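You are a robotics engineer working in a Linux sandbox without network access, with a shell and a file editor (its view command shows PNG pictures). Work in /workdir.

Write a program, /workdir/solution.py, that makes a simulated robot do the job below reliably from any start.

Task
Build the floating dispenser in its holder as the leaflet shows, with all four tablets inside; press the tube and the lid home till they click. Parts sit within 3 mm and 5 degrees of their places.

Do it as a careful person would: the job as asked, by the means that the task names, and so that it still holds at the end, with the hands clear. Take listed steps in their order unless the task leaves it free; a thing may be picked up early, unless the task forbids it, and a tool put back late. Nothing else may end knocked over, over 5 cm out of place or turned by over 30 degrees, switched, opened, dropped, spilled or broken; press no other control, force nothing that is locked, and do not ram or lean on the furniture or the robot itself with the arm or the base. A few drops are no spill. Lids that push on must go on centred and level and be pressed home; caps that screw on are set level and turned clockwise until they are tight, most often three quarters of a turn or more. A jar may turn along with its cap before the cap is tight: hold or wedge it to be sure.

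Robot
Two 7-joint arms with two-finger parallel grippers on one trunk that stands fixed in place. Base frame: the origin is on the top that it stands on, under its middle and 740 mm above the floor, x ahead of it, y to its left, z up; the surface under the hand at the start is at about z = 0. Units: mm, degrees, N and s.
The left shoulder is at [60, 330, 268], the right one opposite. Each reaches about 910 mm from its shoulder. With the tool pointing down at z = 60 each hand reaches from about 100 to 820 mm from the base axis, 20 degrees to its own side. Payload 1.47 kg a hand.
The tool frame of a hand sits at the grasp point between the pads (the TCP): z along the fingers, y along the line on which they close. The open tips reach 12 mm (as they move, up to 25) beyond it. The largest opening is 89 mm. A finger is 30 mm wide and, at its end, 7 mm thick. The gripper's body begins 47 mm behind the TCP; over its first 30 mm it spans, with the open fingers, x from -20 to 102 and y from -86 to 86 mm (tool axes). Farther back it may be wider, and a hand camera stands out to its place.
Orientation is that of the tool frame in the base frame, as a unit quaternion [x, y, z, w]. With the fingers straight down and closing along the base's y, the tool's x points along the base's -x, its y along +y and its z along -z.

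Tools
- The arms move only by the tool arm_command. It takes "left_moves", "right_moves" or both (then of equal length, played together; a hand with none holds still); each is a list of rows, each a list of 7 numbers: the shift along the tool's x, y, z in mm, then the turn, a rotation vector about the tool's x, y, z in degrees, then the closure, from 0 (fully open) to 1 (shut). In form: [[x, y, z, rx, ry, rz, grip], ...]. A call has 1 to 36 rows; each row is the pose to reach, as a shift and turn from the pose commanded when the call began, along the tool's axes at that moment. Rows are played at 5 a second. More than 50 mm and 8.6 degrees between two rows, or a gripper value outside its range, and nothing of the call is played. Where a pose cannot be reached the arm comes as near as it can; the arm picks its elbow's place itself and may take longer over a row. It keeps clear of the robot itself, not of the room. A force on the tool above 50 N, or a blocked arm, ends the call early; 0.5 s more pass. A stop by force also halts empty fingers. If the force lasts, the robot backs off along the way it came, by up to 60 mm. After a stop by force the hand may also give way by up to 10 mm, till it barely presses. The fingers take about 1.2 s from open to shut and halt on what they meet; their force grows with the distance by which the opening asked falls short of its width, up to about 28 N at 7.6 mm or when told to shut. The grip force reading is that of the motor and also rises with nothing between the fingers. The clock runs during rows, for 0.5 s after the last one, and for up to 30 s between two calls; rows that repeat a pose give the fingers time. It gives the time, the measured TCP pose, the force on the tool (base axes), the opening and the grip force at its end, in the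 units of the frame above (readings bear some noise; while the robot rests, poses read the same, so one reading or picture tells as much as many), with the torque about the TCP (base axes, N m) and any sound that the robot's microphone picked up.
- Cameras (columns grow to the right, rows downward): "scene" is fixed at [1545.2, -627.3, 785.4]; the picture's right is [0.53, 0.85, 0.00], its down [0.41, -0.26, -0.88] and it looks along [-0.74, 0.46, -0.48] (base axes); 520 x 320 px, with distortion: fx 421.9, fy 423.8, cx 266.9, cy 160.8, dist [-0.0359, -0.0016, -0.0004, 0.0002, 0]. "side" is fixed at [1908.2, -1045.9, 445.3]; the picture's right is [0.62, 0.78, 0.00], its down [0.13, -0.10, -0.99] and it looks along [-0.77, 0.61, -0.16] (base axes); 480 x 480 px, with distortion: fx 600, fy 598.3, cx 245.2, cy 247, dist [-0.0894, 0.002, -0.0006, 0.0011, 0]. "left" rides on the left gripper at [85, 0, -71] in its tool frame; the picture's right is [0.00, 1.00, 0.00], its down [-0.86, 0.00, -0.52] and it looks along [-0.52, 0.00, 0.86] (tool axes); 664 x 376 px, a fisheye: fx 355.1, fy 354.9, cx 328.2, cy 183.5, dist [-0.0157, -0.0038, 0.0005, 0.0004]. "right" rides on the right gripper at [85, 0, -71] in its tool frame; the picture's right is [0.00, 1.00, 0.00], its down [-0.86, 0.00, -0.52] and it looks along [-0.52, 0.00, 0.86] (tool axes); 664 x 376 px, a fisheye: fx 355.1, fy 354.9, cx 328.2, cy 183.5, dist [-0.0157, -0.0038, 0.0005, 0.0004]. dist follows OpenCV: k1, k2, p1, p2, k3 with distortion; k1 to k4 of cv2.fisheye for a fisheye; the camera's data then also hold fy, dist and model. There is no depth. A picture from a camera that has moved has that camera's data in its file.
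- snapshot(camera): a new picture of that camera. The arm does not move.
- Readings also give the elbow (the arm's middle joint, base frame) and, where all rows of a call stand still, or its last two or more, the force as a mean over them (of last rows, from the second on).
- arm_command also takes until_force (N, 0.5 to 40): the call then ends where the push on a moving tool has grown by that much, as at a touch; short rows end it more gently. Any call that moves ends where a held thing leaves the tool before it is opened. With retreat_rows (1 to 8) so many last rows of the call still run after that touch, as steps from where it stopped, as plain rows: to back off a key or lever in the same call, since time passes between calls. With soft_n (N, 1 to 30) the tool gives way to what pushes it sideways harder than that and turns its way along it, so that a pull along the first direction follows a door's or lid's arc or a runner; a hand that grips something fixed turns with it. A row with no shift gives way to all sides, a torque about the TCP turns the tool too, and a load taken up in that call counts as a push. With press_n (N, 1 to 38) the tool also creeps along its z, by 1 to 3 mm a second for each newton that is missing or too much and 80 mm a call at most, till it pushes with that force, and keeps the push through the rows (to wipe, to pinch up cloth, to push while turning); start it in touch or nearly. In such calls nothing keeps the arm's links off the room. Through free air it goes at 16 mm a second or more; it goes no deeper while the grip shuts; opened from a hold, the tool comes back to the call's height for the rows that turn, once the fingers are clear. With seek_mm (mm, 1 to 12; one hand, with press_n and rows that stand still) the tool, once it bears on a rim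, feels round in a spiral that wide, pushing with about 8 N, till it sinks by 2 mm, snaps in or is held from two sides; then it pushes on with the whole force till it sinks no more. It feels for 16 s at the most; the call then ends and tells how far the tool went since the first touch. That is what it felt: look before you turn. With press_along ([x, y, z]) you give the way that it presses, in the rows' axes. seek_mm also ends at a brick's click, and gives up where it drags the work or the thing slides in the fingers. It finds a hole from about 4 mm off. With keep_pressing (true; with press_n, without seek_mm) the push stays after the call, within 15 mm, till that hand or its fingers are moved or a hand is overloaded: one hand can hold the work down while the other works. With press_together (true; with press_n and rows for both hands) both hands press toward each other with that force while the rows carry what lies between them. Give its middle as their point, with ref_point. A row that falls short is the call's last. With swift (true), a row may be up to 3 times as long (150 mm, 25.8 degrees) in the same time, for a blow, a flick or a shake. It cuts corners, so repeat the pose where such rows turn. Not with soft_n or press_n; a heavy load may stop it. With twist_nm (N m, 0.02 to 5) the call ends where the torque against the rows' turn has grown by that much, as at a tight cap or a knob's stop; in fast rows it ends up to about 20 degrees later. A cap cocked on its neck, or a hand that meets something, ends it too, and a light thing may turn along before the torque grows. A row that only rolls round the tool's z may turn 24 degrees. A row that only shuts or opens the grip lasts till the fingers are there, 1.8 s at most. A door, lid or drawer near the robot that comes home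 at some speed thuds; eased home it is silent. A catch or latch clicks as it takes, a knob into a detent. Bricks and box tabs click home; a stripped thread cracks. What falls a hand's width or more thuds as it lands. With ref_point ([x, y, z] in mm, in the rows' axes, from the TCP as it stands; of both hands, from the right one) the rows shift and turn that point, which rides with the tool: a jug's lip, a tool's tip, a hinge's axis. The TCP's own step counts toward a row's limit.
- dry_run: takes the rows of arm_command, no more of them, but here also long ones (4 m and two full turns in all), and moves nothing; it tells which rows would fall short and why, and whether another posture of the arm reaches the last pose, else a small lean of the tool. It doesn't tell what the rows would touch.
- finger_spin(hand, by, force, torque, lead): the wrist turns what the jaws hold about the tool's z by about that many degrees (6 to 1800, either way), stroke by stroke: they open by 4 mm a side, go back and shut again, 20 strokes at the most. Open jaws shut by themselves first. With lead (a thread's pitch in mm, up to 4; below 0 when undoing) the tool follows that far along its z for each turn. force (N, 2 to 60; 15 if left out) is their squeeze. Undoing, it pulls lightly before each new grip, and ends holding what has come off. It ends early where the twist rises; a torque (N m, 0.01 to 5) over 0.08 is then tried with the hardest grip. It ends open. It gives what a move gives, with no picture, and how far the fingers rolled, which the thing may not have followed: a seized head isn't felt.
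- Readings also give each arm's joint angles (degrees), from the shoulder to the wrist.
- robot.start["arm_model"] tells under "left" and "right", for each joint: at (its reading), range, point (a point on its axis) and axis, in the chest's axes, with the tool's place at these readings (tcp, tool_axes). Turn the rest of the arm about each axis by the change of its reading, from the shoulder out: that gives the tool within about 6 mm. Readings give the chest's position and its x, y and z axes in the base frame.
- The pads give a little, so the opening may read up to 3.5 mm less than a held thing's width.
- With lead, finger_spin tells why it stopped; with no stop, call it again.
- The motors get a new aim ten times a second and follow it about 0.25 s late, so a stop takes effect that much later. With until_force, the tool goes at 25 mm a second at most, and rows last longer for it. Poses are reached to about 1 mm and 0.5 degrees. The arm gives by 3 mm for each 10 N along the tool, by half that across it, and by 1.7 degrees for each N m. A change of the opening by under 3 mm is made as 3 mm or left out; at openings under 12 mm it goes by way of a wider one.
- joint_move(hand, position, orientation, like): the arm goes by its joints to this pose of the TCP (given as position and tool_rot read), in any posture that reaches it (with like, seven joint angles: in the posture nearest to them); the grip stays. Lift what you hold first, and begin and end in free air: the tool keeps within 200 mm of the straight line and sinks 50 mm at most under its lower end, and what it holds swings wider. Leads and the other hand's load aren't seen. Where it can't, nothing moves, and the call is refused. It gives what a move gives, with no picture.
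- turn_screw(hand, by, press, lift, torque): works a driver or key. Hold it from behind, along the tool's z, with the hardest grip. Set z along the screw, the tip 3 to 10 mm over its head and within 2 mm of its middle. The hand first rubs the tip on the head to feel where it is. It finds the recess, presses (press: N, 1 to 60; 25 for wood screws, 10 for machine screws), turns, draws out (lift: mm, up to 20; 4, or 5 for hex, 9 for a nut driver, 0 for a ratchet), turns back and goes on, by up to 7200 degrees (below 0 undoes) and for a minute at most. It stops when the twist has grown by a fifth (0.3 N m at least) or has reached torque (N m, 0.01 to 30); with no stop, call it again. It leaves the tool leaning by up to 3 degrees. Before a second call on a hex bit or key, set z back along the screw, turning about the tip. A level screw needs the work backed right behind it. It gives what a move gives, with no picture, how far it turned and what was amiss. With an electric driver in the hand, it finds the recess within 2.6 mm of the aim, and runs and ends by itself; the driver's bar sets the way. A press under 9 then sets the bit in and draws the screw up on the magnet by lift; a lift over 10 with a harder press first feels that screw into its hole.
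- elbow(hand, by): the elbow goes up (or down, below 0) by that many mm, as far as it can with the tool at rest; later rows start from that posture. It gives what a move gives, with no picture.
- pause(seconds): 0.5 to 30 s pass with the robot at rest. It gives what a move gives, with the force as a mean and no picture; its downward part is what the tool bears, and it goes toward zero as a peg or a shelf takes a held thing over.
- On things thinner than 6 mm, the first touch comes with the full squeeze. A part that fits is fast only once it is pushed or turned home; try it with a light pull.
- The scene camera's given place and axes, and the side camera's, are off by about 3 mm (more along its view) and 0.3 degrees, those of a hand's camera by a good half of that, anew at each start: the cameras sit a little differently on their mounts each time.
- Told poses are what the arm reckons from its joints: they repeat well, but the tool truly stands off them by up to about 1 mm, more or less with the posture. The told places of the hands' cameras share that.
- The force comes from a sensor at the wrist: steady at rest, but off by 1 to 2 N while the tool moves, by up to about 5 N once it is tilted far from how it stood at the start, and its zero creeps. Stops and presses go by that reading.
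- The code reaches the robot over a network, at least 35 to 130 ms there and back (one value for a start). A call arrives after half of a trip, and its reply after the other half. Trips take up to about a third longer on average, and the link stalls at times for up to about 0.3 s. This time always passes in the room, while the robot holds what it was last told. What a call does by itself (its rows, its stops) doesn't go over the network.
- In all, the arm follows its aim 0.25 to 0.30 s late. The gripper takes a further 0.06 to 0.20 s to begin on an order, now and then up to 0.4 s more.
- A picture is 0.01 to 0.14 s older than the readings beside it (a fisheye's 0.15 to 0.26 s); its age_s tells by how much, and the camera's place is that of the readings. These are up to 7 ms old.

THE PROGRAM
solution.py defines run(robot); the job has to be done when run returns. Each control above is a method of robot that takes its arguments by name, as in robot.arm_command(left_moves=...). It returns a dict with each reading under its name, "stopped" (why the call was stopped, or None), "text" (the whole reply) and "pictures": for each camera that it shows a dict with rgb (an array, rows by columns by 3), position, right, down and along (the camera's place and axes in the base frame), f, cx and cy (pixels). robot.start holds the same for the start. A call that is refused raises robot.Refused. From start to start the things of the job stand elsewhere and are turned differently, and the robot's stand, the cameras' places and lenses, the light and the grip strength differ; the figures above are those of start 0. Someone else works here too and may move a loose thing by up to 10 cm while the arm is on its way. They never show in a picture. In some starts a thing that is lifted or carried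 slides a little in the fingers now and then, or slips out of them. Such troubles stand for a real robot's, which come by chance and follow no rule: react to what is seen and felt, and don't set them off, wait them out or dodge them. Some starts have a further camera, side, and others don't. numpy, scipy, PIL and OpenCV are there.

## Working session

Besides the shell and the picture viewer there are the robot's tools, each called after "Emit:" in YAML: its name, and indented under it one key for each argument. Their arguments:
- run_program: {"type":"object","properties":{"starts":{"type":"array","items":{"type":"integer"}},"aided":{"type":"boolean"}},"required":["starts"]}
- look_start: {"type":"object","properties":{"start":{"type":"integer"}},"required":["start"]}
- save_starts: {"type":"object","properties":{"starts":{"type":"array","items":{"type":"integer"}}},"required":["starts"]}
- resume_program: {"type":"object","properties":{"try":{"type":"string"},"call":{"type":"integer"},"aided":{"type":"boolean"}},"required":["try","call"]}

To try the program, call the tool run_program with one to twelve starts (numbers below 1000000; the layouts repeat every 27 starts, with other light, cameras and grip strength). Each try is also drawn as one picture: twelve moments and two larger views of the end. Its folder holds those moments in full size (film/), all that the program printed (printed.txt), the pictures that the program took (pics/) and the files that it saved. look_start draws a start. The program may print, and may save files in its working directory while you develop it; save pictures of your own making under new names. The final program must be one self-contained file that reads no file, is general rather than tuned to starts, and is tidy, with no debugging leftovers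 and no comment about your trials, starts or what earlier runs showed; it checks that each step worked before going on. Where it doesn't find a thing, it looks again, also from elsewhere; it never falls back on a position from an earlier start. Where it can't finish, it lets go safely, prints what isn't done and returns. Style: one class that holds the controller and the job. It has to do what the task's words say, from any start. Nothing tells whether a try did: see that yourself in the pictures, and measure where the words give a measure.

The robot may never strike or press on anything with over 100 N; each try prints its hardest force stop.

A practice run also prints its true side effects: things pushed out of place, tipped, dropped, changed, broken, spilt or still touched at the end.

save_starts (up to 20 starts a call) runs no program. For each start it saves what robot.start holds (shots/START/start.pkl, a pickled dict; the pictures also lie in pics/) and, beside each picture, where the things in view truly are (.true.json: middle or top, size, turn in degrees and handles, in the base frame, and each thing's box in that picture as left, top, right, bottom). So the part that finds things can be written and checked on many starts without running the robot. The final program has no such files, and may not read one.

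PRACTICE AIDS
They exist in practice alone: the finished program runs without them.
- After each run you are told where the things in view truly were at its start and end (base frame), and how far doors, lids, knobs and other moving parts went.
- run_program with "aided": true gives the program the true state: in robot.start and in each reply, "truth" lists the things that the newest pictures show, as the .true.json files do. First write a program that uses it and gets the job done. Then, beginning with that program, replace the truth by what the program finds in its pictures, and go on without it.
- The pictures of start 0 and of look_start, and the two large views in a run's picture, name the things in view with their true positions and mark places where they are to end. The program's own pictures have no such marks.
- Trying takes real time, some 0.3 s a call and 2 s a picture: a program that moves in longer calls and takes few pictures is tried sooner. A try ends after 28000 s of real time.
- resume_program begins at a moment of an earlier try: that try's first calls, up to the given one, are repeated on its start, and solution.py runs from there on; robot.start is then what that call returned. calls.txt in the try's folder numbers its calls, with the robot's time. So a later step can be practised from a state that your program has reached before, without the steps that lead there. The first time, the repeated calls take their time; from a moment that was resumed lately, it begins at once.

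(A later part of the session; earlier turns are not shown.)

Emit:
run_program:
  starts: [171,172,173,174,175,176,177,178,179,180,181,182]

```text
start 171: the program ran to its end; ended at 510 s after 331 calls; force stops 0; side effects: none; picture: runs/056_start171/film.png
truly, at the start (base frame, mm): flow sleeve middle [369.0, -199.0, 29.0], turned -37.0 degrees; ballast weight middle [340.0, -95.0, 7.0], turned -149.0 degrees; biofilm tablet middle [742.0, 109.0, 8.0], turned -9.0 degrees; biofilm tablet middle [630.0, -158.0, 8.0], turned 165.0 degrees; biofilm tablet middle [417.0, 99.0, 8.0], turned -155.0 degrees; biofilm tablet middle [810.0, -227.0, 8.0], turned -118.0 degrees; float middle [256.0, 159.0, 19.0], turned 156.0 degrees; tablet tube middle [619.0, 119.0, 27.0], turned 152.0 degrees; dispenser lid middle [780.0, 16.0, 9.0], turned 106.0 degrees; leaflet middle [591.0, 341.0, 133.0], turned 0.0 degrees
truly, at the end (base frame, mm): flow sleeve middle [600.0, -20.0, 41.0], turned -27.0 degrees; ballast weight middle [600.0, -19.0, 23.0], turned -160.0 degrees; biofilm tablet middle [601.0, -20.0, 90.0], turned 8.0 degrees; biofilm tablet middle [601.0, -20.0, 58.0], turned 173.0 degrees; biofilm tablet middle [600.0, -21.0, 42.0], turned -157.0 degrees; biofilm tablet middle [601.0, -20.0, 74.0], turned -83.0 degrees; float middle [601.0, -20.0, 123.0], turned 122.0 degrees; tablet tube middle [600.0, -20.0, 93.0], turned 167.0 degrees; dispenser lid middle [600.0, -20.0, 151.0], turned 121.0 degrees; leaflet middle [591.0, 341.0, 133.0], turned 0.0 degrees
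 278.0 s  setback: the tablet slipped out of the fingers
Done: the dispenser is built.

start 172: the program ran to its end; ended at 513 s after 330 calls; force stops 0; side effects: none; picture: runs/056_start172/film.png
truly, at the start (base frame, mm): flow sleeve middle [147.0, -41.0, 29.0], turned -59.0 degrees; ballast weight middle [103.0, 84.0, 7.0], turned -117.0 degrees; biofilm tablet middle [217.0, -487.0, 8.0], turned -78.0 degrees; biofilm tablet middle [401.0, -103.0, 8.0], turned -48.0 degrees; biofilm tablet middle [390.0, -264.0, 8.0], turned -108.0 degrees; biofilm tablet middle [147.0, -153.0, 8.0], turned 71.0 degrees; float middle [277.0, 211.0, 19.0], turned -28.0 degrees; tablet tube middle [273.0, 23.0, 27.0], turned 25.0 degrees; dispenser lid middle [226.0, -325.0, 9.0], turned -50.0 degrees; leaflet middle [578.0, -346.0, 133.0], turned -88.0 degrees
truly, at the end (base frame, mm): flow sleeve middle [281.0, -149.0, 41.0], turned -51.0 degrees; biofilm tablet middle [282.0, -150.0, 90.0], turned -9.0 degrees; biofilm tablet middle [282.0, -149.0, 42.0], turned -49.0 degrees; biofilm tablet middle [280.0, -149.0, 74.0], turned -79.0 degrees; biofilm tablet middle [282.0, -149.0, 58.0], turned 53.0 degrees; float middle [281.0, -150.0, 123.0], turned -53.0 degrees; tablet tube middle [281.0, -149.0, 93.0], turned -36.0 degrees; dispenser lid middle [281.0, -149.0, 151.0], turned -25.0 degrees; leaflet middle [578.0, -346.0, 133.0], turned -88.0 degrees
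 228.6 s  setback: the tube did not come down on the table
 237.3 s  setback: the tube did not come down on the table
Done: the dispenser is built.

start 173: the program ran to its end; ended at 403 s after 284 calls; force stops 0; side effects: none; picture: runs/056_start173/film.png
truly, at the start (base frame, mm): flow sleeve middle [269.0, 147.0, 29.0], turned 4.0 degrees; ballast weight middle [243.0, -16.0, 7.0], turned 89.0 degrees; biofilm tablet middle [313.0, 2.0, 8.0], turned -101.0 degrees; biofilm tablet middle [254.0, -294.0, 8.0], turned -118.0 degrees; biofilm tablet middle [487.0, -242.0, 8.0], turned -64.0 degrees; biofilm tablet middle [415.0, -209.0, 8.0], turned -161.0 degrees; float middle [493.0, 188.0, 19.0], turned -3.0 degrees; tablet tube middle [453.0, -56.0, 27.0], turned -86.0 degrees; dispenser lid middle [172.0, -186.0, 9.0], turned -8.0 degrees; leaflet middle [635.0, -191.0, 133.0], turned -91.0 degrees
truly, at the end (base frame, mm): flow sleeve middle [330.0, -99.0, 41.0], turned -22.0 degrees; ballast weight middle [331.0, -100.0, 23.0], turned 67.0 degrees; biofilm tablet middle [330.0, -100.0, 90.0], turned -115.0 degrees; biofilm tablet middle [329.0, -100.0, 58.0], turned -86.0 degrees; biofilm tablet middle [329.0, -98.0, 42.0], turned -40.0 degrees; biofilm tablet middle [329.0, -99.0, 74.0], turned -149.0 degrees; float middle [330.0, -99.0, 123.0], turned -19.0 degrees; tablet tube middle [330.0, -99.0, 93.0], turned -104.0 degrees; dispenser lid middle [330.0, -99.0, 151.0], turned -8.0 degrees
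Done: the dispenser is built.

start 174: the program ran to its end; ended at 431 s after 274 calls; force stops 0; side effects: none; picture: runs/056_start174/film.png
truly, at the start (base frame, mm): flow sleeve middle [342.0, 45.0, 29.0], turned -164.0 degrees; ballast weight middle [234.0, -69.0, 7.0], turned 133.0 degrees; biofilm tablet middle [322.0, -257.0, 8.0], turned 59.0 degrees; biofilm tablet middle [398.0, -269.0, 8.0], turned 3.0 degrees; biofilm tablet middle [447.0, -11.0, 8.0], turned -130.0 degrees; biofilm tablet middle [458.0, -97.0, 8.0], turned 164.0 degrees; float middle [263.0, 242.0, 19.0], turned 0.0 degrees; tablet tube middle [502.0, 120.0, 27.0], turned 179.0 degrees; dispenser lid middle [157.0, -130.0, 9.0], turned -132.0 degrees; leaflet middle [600.0, -334.0, 133.0], turned -91.0 degrees
truly, at the end (base frame, mm): flow sleeve middle [331.0, -150.0, 41.0], turned -179.0 degrees; ballast weight middle [331.0, -150.0, 23.0], turned 117.0 degrees; biofilm tablet middle [330.0, -150.0, 74.0], turned 56.0 degrees; biofilm tablet middle [332.0, -149.0, 90.0], turned 13.0 degrees; biofilm tablet middle [330.0, -151.0, 42.0], turned -156.0 degrees; biofilm tablet middle [330.0, -150.0, 58.0], turned 155.0 degrees; float middle [330.0, -150.0, 123.0], turned -30.0 degrees; tablet tube middle [331.0, -150.0, 93.0], turned 146.0 degrees; dispenser lid middle [331.0, -150.0, 151.0], turned -122.0 degrees
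Done: the dispenser is built.

start 175: the program ran to its end; ended at 496 s after 309 calls; force stops 0; side effects: none; picture: runs/056_start175/film.png
truly, at the start (base frame, mm): flow sleeve middle [152.0, 155.0, 29.0], turned -93.0 degrees; ballast weight middle [385.0, -31.0, 7.0], turned 176.0 degrees; biofilm tablet middle [288.0, -188.0, 8.0], turned 17.0 degrees; biofilm tablet middle [219.0, -194.0, 8.0], turned 26.0 degrees; biofilm tablet middle [372.0, 128.0, 8.0], turned -101.0 degrees; biofilm tablet middle [379.0, -141.0, 8.0], turned -25.0 degrees; float middle [219.0, 300.0, 19.0], turned 70.0 degrees; tablet tube middle [138.0, -4.0, 27.0], turned 151.0 degrees; dispenser lid middle [135.0, -126.0, 9.0], turned 35.0 degrees; leaflet middle [549.0, -71.0, 133.0], turned -87.0 degrees
truly, at the end (base frame, mm): flow sleeve middle [280.0, -50.0, 41.0], turned -102.0 degrees; ballast weight middle [280.0, -49.0, 23.0], turned -178.0 degrees; biofilm tablet middle [280.0, -51.0, 74.0], turned 23.0 degrees; biofilm tablet middle [280.0, -51.0, 90.0], turned 30.0 degrees; biofilm tablet middle [280.0, -51.0, 42.0], turned -100.0 degrees; biofilm tablet middle [279.0, -51.0, 58.0], turned -6.0 degrees; float middle [279.0, -50.0, 123.0], turned 38.0 degrees; tablet tube middle [280.0, -50.0, 93.0], turned 180.0 degrees; dispenser lid middle [280.0, -50.0, 151.0], turned 55.0 degrees
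 366.5 s  setback: the float slipped out of the fingers
Done: the dispenser is built.

start 176: the program ran to its end; ended at 430 s after 289 calls; force stops 0; side effects: none; picture: runs/056_start176/film.png
truly, at the start (base frame, mm): flow sleeve middle [142.0, -166.0, 29.0], turned -120.0 degrees; ballast weight middle [227.0, -35.0, 7.0], turned 172.0 degrees; biofilm tablet middle [200.0, -398.0, 8.0], turned -99.0 degrees; biofilm tablet middle [141.0, -4.0, 8.0], turned -53.0 degrees; biofilm tablet middle [388.0, -9.0, 8.0], turned -42.0 degrees; biofilm tablet middle [344.0, -197.0, 8.0], turned 73.0 degrees; float middle [377.0, 138.0, 19.0], turned -148.0 degrees; tablet tube middle [174.0, 136.0, 27.0], turned 154.0 degrees; dispenser lid middle [461.0, -87.0, 9.0], turned 157.0 degrees; leaflet middle [665.0, -91.0, 133.0], turned -91.0 degrees
truly, at the end (base frame, mm): flow sleeve middle [330.0, -99.0, 41.0], turned -135.0 degrees; ballast weight middle [331.0, -98.0, 23.0], turned 135.0 degrees; biofilm tablet middle [331.0, -99.0, 90.0], turned -26.0 degrees; biofilm tablet middle [330.0, -99.0, 58.0], turned -96.0 degrees; biofilm tablet middle [331.0, -99.0, 42.0], turned -41.0 degrees; biofilm tablet middle [329.0, -99.0, 74.0], turned 88.0 degrees; float middle [331.0, -99.0, 123.0], turned -173.0 degrees; tablet tube middle [330.0, -99.0, 93.0], turned 130.0 degrees; dispenser lid middle [330.0, -99.0, 151.0], turned 171.0 degrees
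Done: the dispenser is built.

start 177: the program ran to its end; ended at 490 s after 320 calls; force stops 0; side effects: none; picture: runs/056_start177/film.png
truly, at the start (base frame, mm): flow sleeve middle [263.0, 210.0, 29.0], turned -22.0 degrees; ballast weight middle [145.0, -123.0, 7.0], turned -67.0 degrees; biofilm tablet middle [383.0, -180.0, 8.0], turned -98.0 degrees; biofilm tablet middle [324.0, 94.0, 8.0], turned 16.0 degrees; biofilm tablet middle [379.0, -315.0, 8.0], turned -155.0 degrees; biofilm tablet middle [290.0, -286.0, 8.0], turned -59.0 degrees; float middle [511.0, 277.0, 19.0], turned -70.0 degrees; tablet tube middle [402.0, 22.0, 27.0], turned 96.0 degrees; dispenser lid middle [139.0, -211.0, 9.0], turned -162.0 degrees; leaflet middle [656.0, -89.0, 133.0], turned -87.0 degrees
truly, at the end (base frame, mm): flow sleeve middle [331.0, -50.0, 41.0], turned -42.0 degrees; ballast weight middle [331.0, -50.0, 23.0], turned -53.0 degrees; biofilm tablet middle [330.0, -51.0, 58.0], turned -98.0 degrees; biofilm tablet middle [330.0, -50.0, 42.0], turned -10.0 degrees; biofilm tablet middle [331.0, -50.0, 74.0], turned -114.0 degrees; biofilm tablet middle [332.0, -50.0, 90.0], turned -29.0 degrees; float middle [331.0, -51.0, 123.0], turned -115.0 degrees; tablet tube middle [331.0, -50.0, 93.0], turned 176.0 degrees; dispenser lid middle [331.0, -50.0, 151.0], turned -176.0 degrees
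 417.7 s  setback: the fingers closed to 0.0 mm, which is no lid
Done: the dispenser is built.

start 178: the program ran to its end; ended at 435 s after 281 calls; force stops 0; side effects: none; picture: runs/056_start178/film.png
truly, at the start (base frame, mm): flow sleeve middle [688.0, 121.0, 29.0], turned 178.0 degrees; ballast weight middle [813.0, 43.0, 7.0], turned 165.0 degrees; biofilm tablet middle [336.0, 194.0, 8.0], turned -20.0 degrees; biofilm tablet middle [350.0, -1.0, 8.0], turned 18.0 degrees; biofilm tablet middle [487.0, 77.0, 8.0], turned 127.0 degrees; biofilm tablet middle [482.0, 195.0, 8.0], turned 159.0 degrees; float middle [730.0, -156.0, 19.0], turned -119.0 degrees; tablet tube middle [691.0, 21.0, 27.0], turned -166.0 degrees; dispenser lid middle [437.0, -114.0, 9.0], turned 157.0 degrees; leaflet middle [493.0, -384.0, 133.0], turned -174.0 degrees
truly, at the end (base frame, mm): flow sleeve middle [551.0, -29.0, 41.0], turned 162.0 degrees; ballast weight middle [551.0, -28.0, 23.0], turned 113.0 degrees; biofilm tablet middle [550.0, -30.0, 74.0], turned -25.0 degrees; biofilm tablet middle [552.0, -30.0, 42.0], turned 40.0 degrees; biofilm tablet middle [550.0, -29.0, 58.0], turned 129.0 degrees; biofilm tablet middle [552.0, -28.0, 90.0], turned 136.0 degrees; float middle [550.0, -29.0, 123.0], turned -99.0 degrees; tablet tube middle [551.0, -29.0, 93.0], turned 159.0 degrees; dispenser lid middle [551.0, -29.0, 151.0], turned 167.0 degrees; leaflet middle [493.0, -384.0, 133.0], turned -174.0 degrees
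Done: the dispenser is built.

start 179: the program ran to its end; ended at 1800 s after 978 calls; force stops 0; side effects: none; picture: runs/056_start179/film.png
truly, at the start (base frame, mm): flow sleeve middle [629.0, -6.0, 29.0], turned -115.0 degrees; ballast weight middle [493.0, -167.0, 7.0], turned 121.0 degrees; biofilm tablet middle [686.0, -189.0, 8.0], turned -55.0 degrees; biofilm tablet middle [436.0, -81.0, 8.0], turned -7.0 degrees; biofilm tablet middle [549.0, 13.0, 8.0], turned -81.0 degrees; biofilm tablet middle [547.0, 95.0, 8.0], turned 24.0 degrees; float middle [176.0, 24.0, 19.0], turned -22.0 degrees; tablet tube middle [352.0, 141.0, 27.0], turned 56.0 degrees; dispenser lid middle [485.0, 191.0, 9.0], turned -75.0 degrees; leaflet middle [506.0, 366.0, 133.0], turned 7.0 degrees
truly, at the end (base frame, mm): flow sleeve middle [450.0, 31.0, 41.0], turned -99.0 degrees; ballast weight middle [449.0, 30.0, 23.0], turned 136.0 degrees; biofilm tablet middle [450.0, 31.0, 58.0], turned -44.0 degrees; biofilm tablet middle [451.0, 30.0, 42.0], turned 16.0 degrees; biofilm tablet middle [450.0, 31.0, 74.0], turned -67.0 degrees; biofilm tablet middle [526.0, 36.0, 18.0], turned -165.0 degrees; float middle [176.0, 24.0, 19.0], turned -22.0 degrees; tablet tube middle [450.0, 31.0, 93.0], turned 56.0 degrees; dispenser lid middle [485.0, 191.0, 9.0], turned -75.0 degrees; leaflet middle [506.0, 366.0, 133.0], turned 7.0 degrees
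 161.6 s  setback: the tube slipped out of the fingers
 170.3 s  setback: the tube is not seen in its place
 311.9 s  setback: the tablet slipped out of the fingers
 366.7 s  setback: the fingers met something on the way to the tablet
 462.2 s  setback: the tablet can't be taken where it is
 497.2 s  setback: the tablet can't be taken where it is
 547.1 s  setback: the tablet can't be taken where it is
 593.7 s  setback: the tablet can't be taken where it is
 767.9 s  setback: the tablet can't be taken where it is
 920.2 s  setback: no tablet is on the table
 932.5 s  setback: the tablet is not seen in its place
1044.0 s  setback: no tablet is on the table
1066.0 s  setback: the tablet is not seen in its place
1111.2 s  setback: the tablet can't be taken where it is
1161.9 s  setback: the tablet can't be taken where it is
1276.5 s  setback: the tablet can't be taken where it is
1325.6 s  setback: the tablet can't be taken where it is
1487.7 s  setback: no tablet is on the table
1504.0 s  setback: the tablet is not seen in its place
1680.0 s  setback: no tablet is on the table
1695.4 s  setback: the tablet is not seen in its place
1746.9 s  setback: the tablet can't be taken where it is
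1794.5 s  setback: the tablet can't be taken where it is
Stopped: the tablet can't be taken where it is.
Not done: the tablet is not in; the float is not in; the lid is not in.

start 180: the program ran to its end; ended at 485 s after 307 calls; force stops 0; side effects: none; picture: runs/056_start180/film.png
truly, at the start (base frame, mm): flow sleeve middle [438.0, -186.0, 29.0], turned 1.0 degrees; ballast weight middle [163.0, -179.0, 7.0], turned 27.0 degrees; biofilm tablet middle [370.0, -127.0, 8.0], turned -63.0 degrees; biofilm tablet middle [276.0, -285.0, 8.0], turned -168.0 degrees; biofilm tablet middle [308.0, -219.0, 8.0], turned 152.0 degrees; biofilm tablet middle [363.0, -331.0, 8.0], turned 180.0 degrees; float middle [321.0, 205.0, 19.0], turned 31.0 degrees; tablet tube middle [122.0, -49.0, 27.0], turned -129.0 degrees; dispenser lid middle [357.0, -12.0, 9.0], turned 77.0 degrees; leaflet middle [593.0, -149.0, 133.0], turned -90.0 degrees
truly, at the end (base frame, mm): flow sleeve middle [280.0, -100.0, 41.0], turned 30.0 degrees; ballast weight middle [280.0, -101.0, 23.0], turned 87.0 degrees; biofilm tablet middle [279.0, -100.0, 42.0], turned -60.0 degrees; biofilm tablet middle [281.0, -99.0, 74.0], turned -161.0 degrees; biofilm tablet middle [280.0, -101.0, 58.0], turned 162.0 degrees; biofilm tablet middle [281.0, -100.0, 90.0], turned -138.0 degrees; float middle [280.0, -100.0, 123.0], turned 16.0 degrees; tablet tube middle [280.0, -100.0, 93.0], turned -131.0 degrees; dispenser lid middle [280.0, -100.0, 151.0], turned 83.0 degrees
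Done: the dispenser is built.

start 181: the program ran to its end; ended at 438 s after 304 calls; force stops 0; side effects: none; picture: runs/056_start181/film.png
truly, at the start (base frame, mm): flow sleeve middle [602.0, -115.0, 29.0], turned -101.0 degrees; ballast weight middle [368.0, -92.0, 7.0], turned -141.0 degrees; biofilm tablet middle [478.0, 173.0, 8.0], turned 157.0 degrees; biofilm tablet middle [666.0, -37.0, 8.0], turned -145.0 degrees; biofilm tablet middle [726.0, -180.0, 8.0], turned -49.0 degrees; biofilm tablet middle [602.0, -44.0, 8.0], turned 178.0 degrees; float middle [202.0, -63.0, 19.0], turned 35.0 degrees; tablet tube middle [283.0, 110.0, 27.0], turned 85.0 degrees; dispenser lid middle [603.0, 160.0, 9.0], turned -90.0 degrees; leaflet middle [789.0, 316.0, 133.0], turned -1.0 degrees
truly, at the end (base frame, mm): flow sleeve middle [550.0, 30.0, 41.0], turned -87.0 degrees; ballast weight middle [550.0, 30.0, 23.0], turned -146.0 degrees; biofilm tablet middle [551.0, 29.0, 42.0], turned 124.0 degrees; biofilm tablet middle [551.0, 30.0, 58.0], turned -131.0 degrees; biofilm tablet middle [552.0, 30.0, 74.0], turned -19.0 degrees; biofilm tablet middle [550.0, 31.0, 90.0], turned -172.0 degrees; float middle [550.0, 30.0, 123.0], turned 14.0 degrees; tablet tube middle [550.0, 30.0, 93.0], turned 71.0 degrees; dispenser lid middle [550.0, 30.0, 151.0], turned -105.0 degrees
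 132.4 s  setback: the tube slipped out of the fingers
Done: the dispenser is built.

start 182: the program ran to its end; ended at 402 s after 258 calls; force stops 0; side effects: none; picture: runs/056_start182/film.png
truly, at the start (base frame, mm): flow sleeve middle [720.0, 122.0, 29.0], turned -130.0 degrees; ballast weight middle [624.0, -202.0, 7.0], turned 125.0 degrees; biofilm tablet middle [435.0, -203.0, 8.0], turned -99.0 degrees; biofilm tablet middle [313.0, -36.0, 8.0], turned -7.0 degrees; biofilm tablet middle [205.0, 34.0, 8.0], turned 73.0 degrees; biofilm tablet middle [212.0, 190.0, 8.0], turned -82.0 degrees; float middle [674.0, -63.0, 19.0], turned 116.0 degrees; tablet tube middle [505.0, 199.0, 27.0], turned 154.0 degrees; dispenser lid middle [297.0, -133.0, 9.0], turned -131.0 degrees; leaflet middle [475.0, -354.0, 133.0], turned 180.0 degrees
truly, at the end (base frame, mm): flow sleeve middle [451.0, -30.0, 41.0], turned -155.0 degrees; ballast weight middle [451.0, -29.0, 23.0], turned 153.0 degrees; biofilm tablet middle [450.0, -31.0, 74.0], turned -78.0 degrees; biofilm tablet middle [451.0, -28.0, 42.0], turned 19.0 degrees; biofilm tablet middle [451.0, -31.0, 58.0], turned 109.0 degrees; biofilm tablet middle [450.0, -29.0, 90.0], turned -105.0 degrees; float middle [452.0, -30.0, 123.0], turned 126.0 degrees; tablet tube middle [451.0, -30.0, 93.0], turned 126.0 degrees; dispenser lid middle [451.0, -30.0, 151.0], turned -127.0 degrees; leaflet middle [475.0, -354.0, 133.0], turned 180.0 degrees
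Done: the dispenser is built.
```

```bash
cd /workdir && awk '$1>305 && $1<600' runs/056_start179/log.txt | cut -c1-200; echo; awk '$1>205 && $1<262' runs/056_start172/log.txt | cut -c1-200
```

```text
 308.9  . grip tablet 35.3 27.7 [0.18 0.13 0.24]
 310.2  . held tablet [-0.   -0.47 23.89] [ 0.24 -0.47  0.39] 0.31 0.73 35.3 47
 311.9  . heard : thud
 311.9  . slip stopped in row 4 (left hand): the held thing left the tool; the commanded pose is now the measured one [547.5  95.8 216.8] 0.0
 311.9 s  setback: the tablet slipped out of the fingers
 340.7  . fallen tablet 5 52 [527.84  36.48  15.94] [ 0.24 -0.97  0.02] 0.57 2.27 False
 354.9  . inspect right tube [450.83  30.87  92.48] 0.5 tablet 4 53 True 8.3 [0.41] False
 361.2  . locate tablet [550.77  13.06   8.  ] [0.05 0.29 0.  ] 0.0 0.0 0.74 0.96 True [0.43 0.43] 0.0 54
 366.7 s  setback: the fingers met something on the way to the tablet
 395.8  . fallen tablet 4 58 [528.37  37.54  17.27] [ 0.25 -0.97  0.01] 0.63 3.28 False
 411.8  . locate tablet [ 686.53 -188.5     8.  ] [-0.27 -0.47  0.  ] 0.0 0.0 0.76 0.96 True [0.42 0.38] 0.0 59
 418.7  . grip tablet 35.3 27.9 [0.17 0.4  0.04]
 420.0  . held tablet [-1.26 -0.22 23.22] [-0.76 -0.22 -0.08] 0.01 0.78 35.3 60
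 425.1  . held tablet [-0.82 -0.34 22.81] [ 0.43 -0.12 -0.41] -0.15 0.73 35.3 61
 428.0  . down tablet [0.14 0.27 0.24] [0.1 0.1 0.6] True
 430.5  . heard : thud
 433.7  . inspect right tube [450.28  30.58  92.89] 0.62 tablet 5 62 True 0.3 [0.4] True
 433.7 s  the tablet is in
 437.8  . locate tablet [550.9   13.44   8.  ] [-0.35  0.27  0.  ] 0.0 0.0 0.78 0.93 True [0.41 0.43] 0.0 63
 444.6  . grip tablet 36.0 28.2 [0.7  0.26 0.74]
 446.0  . held tablet [-0.16  0.27 23.5 ] [ 0.26  0.27 -0.5 ] 0.35 0.77 36.0 64
 448.9  . held tablet [ 0.18  0.23 23.65] [ 0.34 -0.04  0.15] 0.51 0.76 36.0 65
 453.7  . down tablet [ 0.23 -0.09  0.34] [0.  0.2 0.5] True
 456.1  . heard : thud
 458.4  . inspect right tube [449.68  31.4   92.25] 0.51 tablet 6 66 True -1.7 [0.4] True
 458.4 s  the tablet is in
 462.2  . locate tablet [526.96  36.14  18.  ] [0.13 0.95 0.  ] 90.0 90.0 0.8 0.83 True [0.56 0.58] 0.0 68
 462.2 s  setback: the tablet can't be taken where it is
 483.5  . fallen tablet 4 72 [527.43  38.04  16.07] [ 0.27 -0.96  0.01] 0.72 2.08 False
 497.2  . locate tablet [527.96  37.16  18.  ] [1.   1.03 0.  ] 90.0 90.0 0.71 0.78 False [0.56 0.58] 0.0 73
 497.2 s  setback: the tablet can't be taken where it is
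 531.4  . fallen tablet 5 78 [526.98  37.73  15.96] [-0.27  0.96 -0.01] 0.69 1.94 False
 547.1  . locate tablet [528.31  38.54  17.  ] [ 0.35  1.38 -1.  ] 90.0 90.0 0.51 0.48 False [0.56 0.58] 0.0 79
 547.1 s  setback: the tablet can't be taken where it is
 580.7  . fallen tablet 5 84 [527.16  37.93  16.34] [ 0.27 -0.96  0.01] 0.73 2.35 False
 593.7  . locate tablet [527.54  36.08  18.  ] [-0.78 -2.46  1.  ] 90.0 90.0 0.57 0.64 False [0.56 0.58] 0.0 85
 593.7 s  setback: the tablet can't be taken where it is

 209.8  . locate tube [272.27  23.03  27.3 ] [6.36 2.81 0.  ] 85.0 85.0 0.69 0.95 True [] 0.42 26
 216.8  . grip tube 44.5 26.6 [ 0.27 -0.29 -0.55]
 218.2  . held tube [24.06  0.25 33.27] [-0.81  0.25  0.88] 44.8 0.77 44.5 27
 225.1  . held tube [24.33  0.5  32.47] [ 0.28  0.25 -0.8 ] 44.23 0.63 44.5 28
 228.6  . put tube True [ 0.16 -0.53 30.56] 0.0
 228.6 s  setback: the tube did not come down on the table
 232.2  . held tube [22.69  0.51 28.81] [-1.64  0.02 -3.66] 48.96 0.31 44.5 29
 237.3  . put tube True [-0.39 -0.24 33.97] 0.0
 237.3 s  setback: the tube did not come down on the table
 251.5  . held tube [43.85  0.55 54.67] [21.16  0.04 25.86] 44.63 0.75 44.2 30
 257.9  . put tube True [ 0.5   0.19 -0.21] 0.0
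```

```bash
cd /workdir; wc -l src/*.py solution.py; cat dev/build.sh
```

```text
    84 src/10_head.py
   140 src/20_parts.py
   188 src/30_vision.py
   444 src/40_finding.py
   237 src/50_arms.py
   954 src/60_job.py
  2078 solution.py
  4125 total
#!/bin/bash
# usage: build.sh [extra dev files appended]   -> logging build;   build.sh final -> tidy build
cd /workdir
if [ "$1" = final ]; then cat src/*.py | grep -v 'self\.debug' > solution.py; else cat src/*.py dev/debug.py "$@" > solution.py; fi
python -c "import ast;ast.parse(open('/workdir/solution.py').read())"
```

```bash
cd /workdir; cat src/10_head.py src/20_parts.py
```

```text
"""Builds the floating dispenser in its holder, in the leaflet's order: flow sleeve, ballast
weight, tablet tube (pressed home), four tablets, float, lid (pressed home).

Units are mm, degrees and N; positions are in the robot's base frame unless told otherwise.
"""
from itertools import islice
from types import SimpleNamespace

import cv2
import numpy as np
from scipy import ndimage
from scipy.optimize import least_squares
from scipy.spatial.transform import Rotation

# ------------------------------------------------------------------------------------------
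# The robot
# ------------------------------------------------------------------------------------------
HANDS = ("left", "right")
SIDE = {"left": 1, "right": -1}
OTHER = {"left": "right", "right": "left"}
UP = np.array([0.0, 0.0, 1.0])
TOOL_DOWN = np.diag([-1.0, 1.0, -1.0])
FULL_OPENING = 89.0
CAMERA_PLACE = np.array([85.0, 0.0, -71.0])
CAMERA_PITCH = 31.1
ROW_SHIFT, ROW_TURN, CALL_ROWS = 42.0, 8.0, 21
STRAIGHTEST_ELBOW = 42.0
PEDESTAL_RADIUS = 78.0
SURVEY_POSES = (((400, 170, 410), 0), ((250, 190, 375), -31), ((400, 170, 410), 20), ((330, 120, 470), -10))


def turn(vector):
    """Rotation matrix of a rotation vector in degrees."""
    return Rotation.from_rotvec(vector, degrees=True).as_matrix()


def turn_between(first, second):
    """Rotation vector, in the base frame, that takes one orientation to another."""
    return Rotation.from_matrix(second @ first.T).as_rotvec(degrees=True)


def unit(vector):
    return vector / (np.linalg.norm(vector, axis=-1, keepdims=True) + 1e-12)


def wrap(angle):
    return (angle + 180.0) % 360.0 - 180.0


def heading(vector):
    return np.degrees(np.arctan2(vector[1], vector[0]))


def level(angle):
    """Horizontal unit vector with the given heading."""
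    return np.array([np.cos(np.radians(angle)), np.sin(np.radians(angle)), 0.0])


def slant(axis):
    """Angle between a unit vector and the vertical."""
    return np.degrees(np.arccos(np.clip(axis[2], -1.0, 1.0)))


def attitude(yaw, tilt=0.0):
    """Tool orientation whose camera faces `yaw` and whose fingers lean by `tilt` that way."""
    return turn([0, 0, yaw]) @ turn([0, -tilt, 0]) @ TOOL_DOWN


def yaw_and_tilt(rot):
    yaw = heading(rot[:, 1]) - 90.0
    return yaw, np.degrees(np.arctan2(rot[:, 2] @ level(yaw), -rot[2, 2]))


def frame_along(axis):
    """Any orientation whose z is the given axis."""
    first = unit(np.cross([0.0, 1.0, 0.0] if abs(axis[1]) < 0.9 else [1.0, 0.0, 0.0], axis))
    return np.column_stack([first, np.cross(axis, first), axis])


def tip_reach(opening):
    """How far the finger tips stand beyond the TCP; the fingers swing on 55 mm links."""
    return np.sqrt(55.0 ** 2 - (opening / 2 - 9.0) ** 2) - 30.0


# ------------------------------------------------------------------------------------------
# The parts
# ------------------------------------------------------------------------------------------
def round_part(colour, section, rims, walls, outline, core, **more):
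    """A body of revolution. `section` is its (radius, height) polygon, `rims` are the circles
    that show as edges, `walls` its cylinders (radius, from, to); the circles `outline` bound its
    patch of colour from outside and `core` from inside. Heights are kept from the part's middle."""
    section = np.array(section, float)
    radius, height = section.max(0)
    solid = np.zeros((int(height * 4) + 9, int(radius * 4) + 9), np.uint8)
    cv2.fillPoly(solid, [np.round(section * 4 + [0, 4]).astype(np.int32)], 1)
    solid = cv2.erode(solid, np.ones((5, 5), np.uint8))
    middle = np.array([0.0, height / 2])
    return SimpleNamespace(
        colour=colour, radius=radius, height=height, solid=solid,
        rims=np.array(rims, float) - middle, outline=np.array(outline, float) - middle,
        core=np.array(core, float) - middle,
        walls=np.array(walls, float).reshape(-1, 3) - [0.0, height / 2, height / 2], **more)


# width: where it is gripped; grip: height of the finger tips over its foot for building it in;
# lowest: the same for shifting or turning it; seat: height of its foot in the finished dispenser.
PARTS = {
    "sleeve": round_part(
        "blue",
        [(0, 0), (25, 0), (26, 1), (26, 58), (23.5, 58), (23.5, 18), (18, 18), (18, 4), (0, 4)],
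        rims=[(25.8, 58), (23.5, 58), (25.6, 0.6)], walls=[(26, 2, 56)],
        outline=[(25.6, 0.5), (26, 58)], core=[(25.6, 0.5), (26, 58)],
        width=52.0, grip=36.0, lowest=25.0, seat=12.0),
    "ballast": round_part(
        "pale", [(0, 0), (15.5, 0), (17, 1.5), (17, 11.5), (15.5, 13), (0, 13)],
        rims=[(15.4, 13), (17, 1.5)], walls=[],
        outline=[(17, 2), (17, 12)], core=[(16, 0.5), (16, 12.5)],
        width=34.0, grip=4.5, lowest=3.0, seat=16.5),
    "tube": round_part(
        "pale",
        [(0, 0), (20.5, 0), (22.2, 2), (22.2, 69.5), (28, 69.5), (28, 73.5), (22.2, 73.5),
         (22.2, 125), (20.1, 125), (20.1, 3.5), (0, 3.5)],
        rims=[(20.7, 125), (28, 73.5), (28, 70), (22, 1.5)],
        walls=[(22.2, 4, 68), (22.2, 76, 123)],
        outline=[(21.5, 0.5), (28, 69.5), (28, 73.5), (22.2, 125)], core=[(21.5, 1), (22.2, 125)],
        width=44.4, grip=76.0, lowest=76.0, seat=30.5),
    "tablet": round_part(
        "pale", [(0, 0), (15.8, 0), (18, 2.3), (18, 13.7), (15.8, 16), (0, 16)],
        rims=[(16, 16), (18, 13.7), (18, 2.3), (16, 0)], walls=[(18, 4, 12)],
        outline=[(17.5, 4), (17.5, 15)], core=[(16.5, 0.5), (16.5, 15.5)],
        width=36.0, grip=7.0, lowest=3.0, seat=34.0),
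    "float": round_part(
        "pale",
        [(22.5, 0), (50, 0), (68.4, 9), (68.4, 14), (60, 19), (27.8, 25), (27.8, 38), (22.5, 38)],
        rims=[(27.7, 37.7), (22.5, 37.7), (67.6, 14)], walls=[],
        outline=[(68, 14), (27.8, 38)], core=[(66, 15)],
        width=55.6, grip=27.0, lowest=26.5, seat=104.0),
    "lid": round_part(
        "blue", [(22.7, 0), (26.4, 0), (26.4, 16), (25.4, 17), (0, 17), (0, 13), (22.7, 13)],
        rims=[(26.2, 16.4), (26.2, 0.5), (22.7, 0)], walls=[(26.4, 4, 13)],
        outline=[(26.3, 0.5), (26.3, 16.4)], core=[(26.3, 0.5), (26.3, 16.4)],
        width=52.8, grip=5.0, lowest=3.0, seat=142.5),
}
# What shows from above once a part is built in: its edges, and a circle on its upper face.
TOP_RIMS = {"sleeve": [(25.8, 58), (23.5, 58)], "tube": [(22.2, 125), (20.1, 125)], "float": [(68.2, 14)],
            "lid": [(26.2, 16.4)]}
TOP_FACES = {"sleeve": (24.7, 58), "ballast": (9, 13), "tube": (21.1, 125), "float": (45, 21.8), "lid": (14, 17)}
BUILD_ORDER = ("sleeve", "ballast", "tube", "tablet", "tablet", "tablet", "tablet", "float", "lid")
LOOKS_LIKE = {"ballast": "tablet"}
OPEN_END = {"sleeve": 1, "lid": -1}
DROPPED_IN = ("ballast", "tablet")
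PRESS_FORCES = {"tube": (16, 22, 28, 34), "lid": (12, 16, 20)}
PRESSING_OPENING = 35.0
TIPPING_OPENING, TIPPING_START, TIPPING_STROKE = 50.0, 16.5, 21.0
WIDEST_BALLAST = 34.4
FINGER_ROOM = 24.0
TUBE_REST_SLANT = 85.0
TUBE_REST_HEIGHT = 27.3
TINT_LIMIT = 0.33
LOOSE_TOP, LIFT = 60.0, 75.0
MOST_SETBACKS, MOST_SLACK = 18, 30.0

PLATE_HALF, PLATE_TOP = 55.0, 12.0
BOLT_OFFSET, BOLT_RADIUS, BOLT_TOP = 42.9, 7.0, 14.5
SOCKET_RADIUS, SOCKET_TOP = 33.5, 34.0
LEAFLET_HALF, LEAFLET_DEPTH, LEAFLET_TOP, LEAFLET_LEAN = 210.0, 193.0, 265.0, 27.0
WALL_GAP = 10.0


def thing(kind, centre, axis=UP, **more):
    return SimpleNamespace(kind=kind, centre=np.array(centre, float), axis=np.array(axis, float), **more)


def seen_from_above(kind):
    """A part's shape with only those edges that show once it is built in."""
    shape = PARTS[kind]
    return SimpleNamespace(**{**vars(shape), "rims": np.array(TOP_RIMS[kind]) - [0.0, shape.height / 2], "walls": []})


def top_of(part):
    return part.centre[2] + PARTS[part.kind].height / 2


def foot_of(part):
    return part.centre[2] - PARTS[part.kind].height / 2


def circles(radii_and_heights, count):
    """Points and tangents on circles round the z axis."""
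    angle = np.linspace(0, 2 * np.pi, count, endpoint=False)
    radius, height = np.asarray(radii_and_heights, float).T[:, :, None]
    points = np.stack([radius * np.cos(angle), radius * np.sin(angle), height + 0 * angle], -1)
    tangents = np.broadcast_to(np.stack([-np.sin(angle), np.cos(angle), 0 * angle], -1), points.shape)
    return points.reshape(-1, 3), tangents.reshape(-1, 3)


def visible_edges(shape, centre, axis, eye):
    """Points and tangents on those edges of a part that can be seen from `eye`."""
    frame = frame_along(axis)
    eye = (eye - centre) @ frame
    points, tangents = ([each] for each in circles(shape.rims, 72))
    for radius, low, high in shape.walls:
        away = np.hypot(eye[0], eye[1])
        if away > 1.2 * radius:
            heights = np.arange(low, high, 2.5)
            for side in (-1, 1):
                foot = radius * level(heading(eye) + side * np.degrees(np.arccos(radius / away)))
                points.append(foot + heights[:, None] * UP)
                tangents.append(np.tile(UP, (len(heights), 1)))
    points, tangents = np.vstack(points), np.vstack(tangents)
    steps = np.arange(0.5, np.hypot(2 * shape.radius, shape.height), 1.0)
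    sight = points[:, None] + unit(eye - points)[:, None] * steps[:, None]
    rows = np.clip((sight[..., 2] + shape.height / 2) * 4 + 4.5, 0, shape.solid.shape[0] - 1)
    columns = np.minimum(np.hypot(sight[..., 0], sight[..., 1]) * 4 + 0.5, shape.solid.shape[1] - 1)
    seen = ~shape.solid[rows.astype(int), columns.astype(int)].any(1)
    return points[seen] @ frame.T + centre, tangents[seen] @ frame.T


def bolt_places(holder):
    """The four bolt heads of a holder given as (x, y, yaw)."""
    return np.array([[holder[0], holder[1], BOLT_TOP] + np.sqrt(2) * BOLT_OFFSET * level(holder[2] + angle)
                     for angle in (45, 135, 225, 315)])
```

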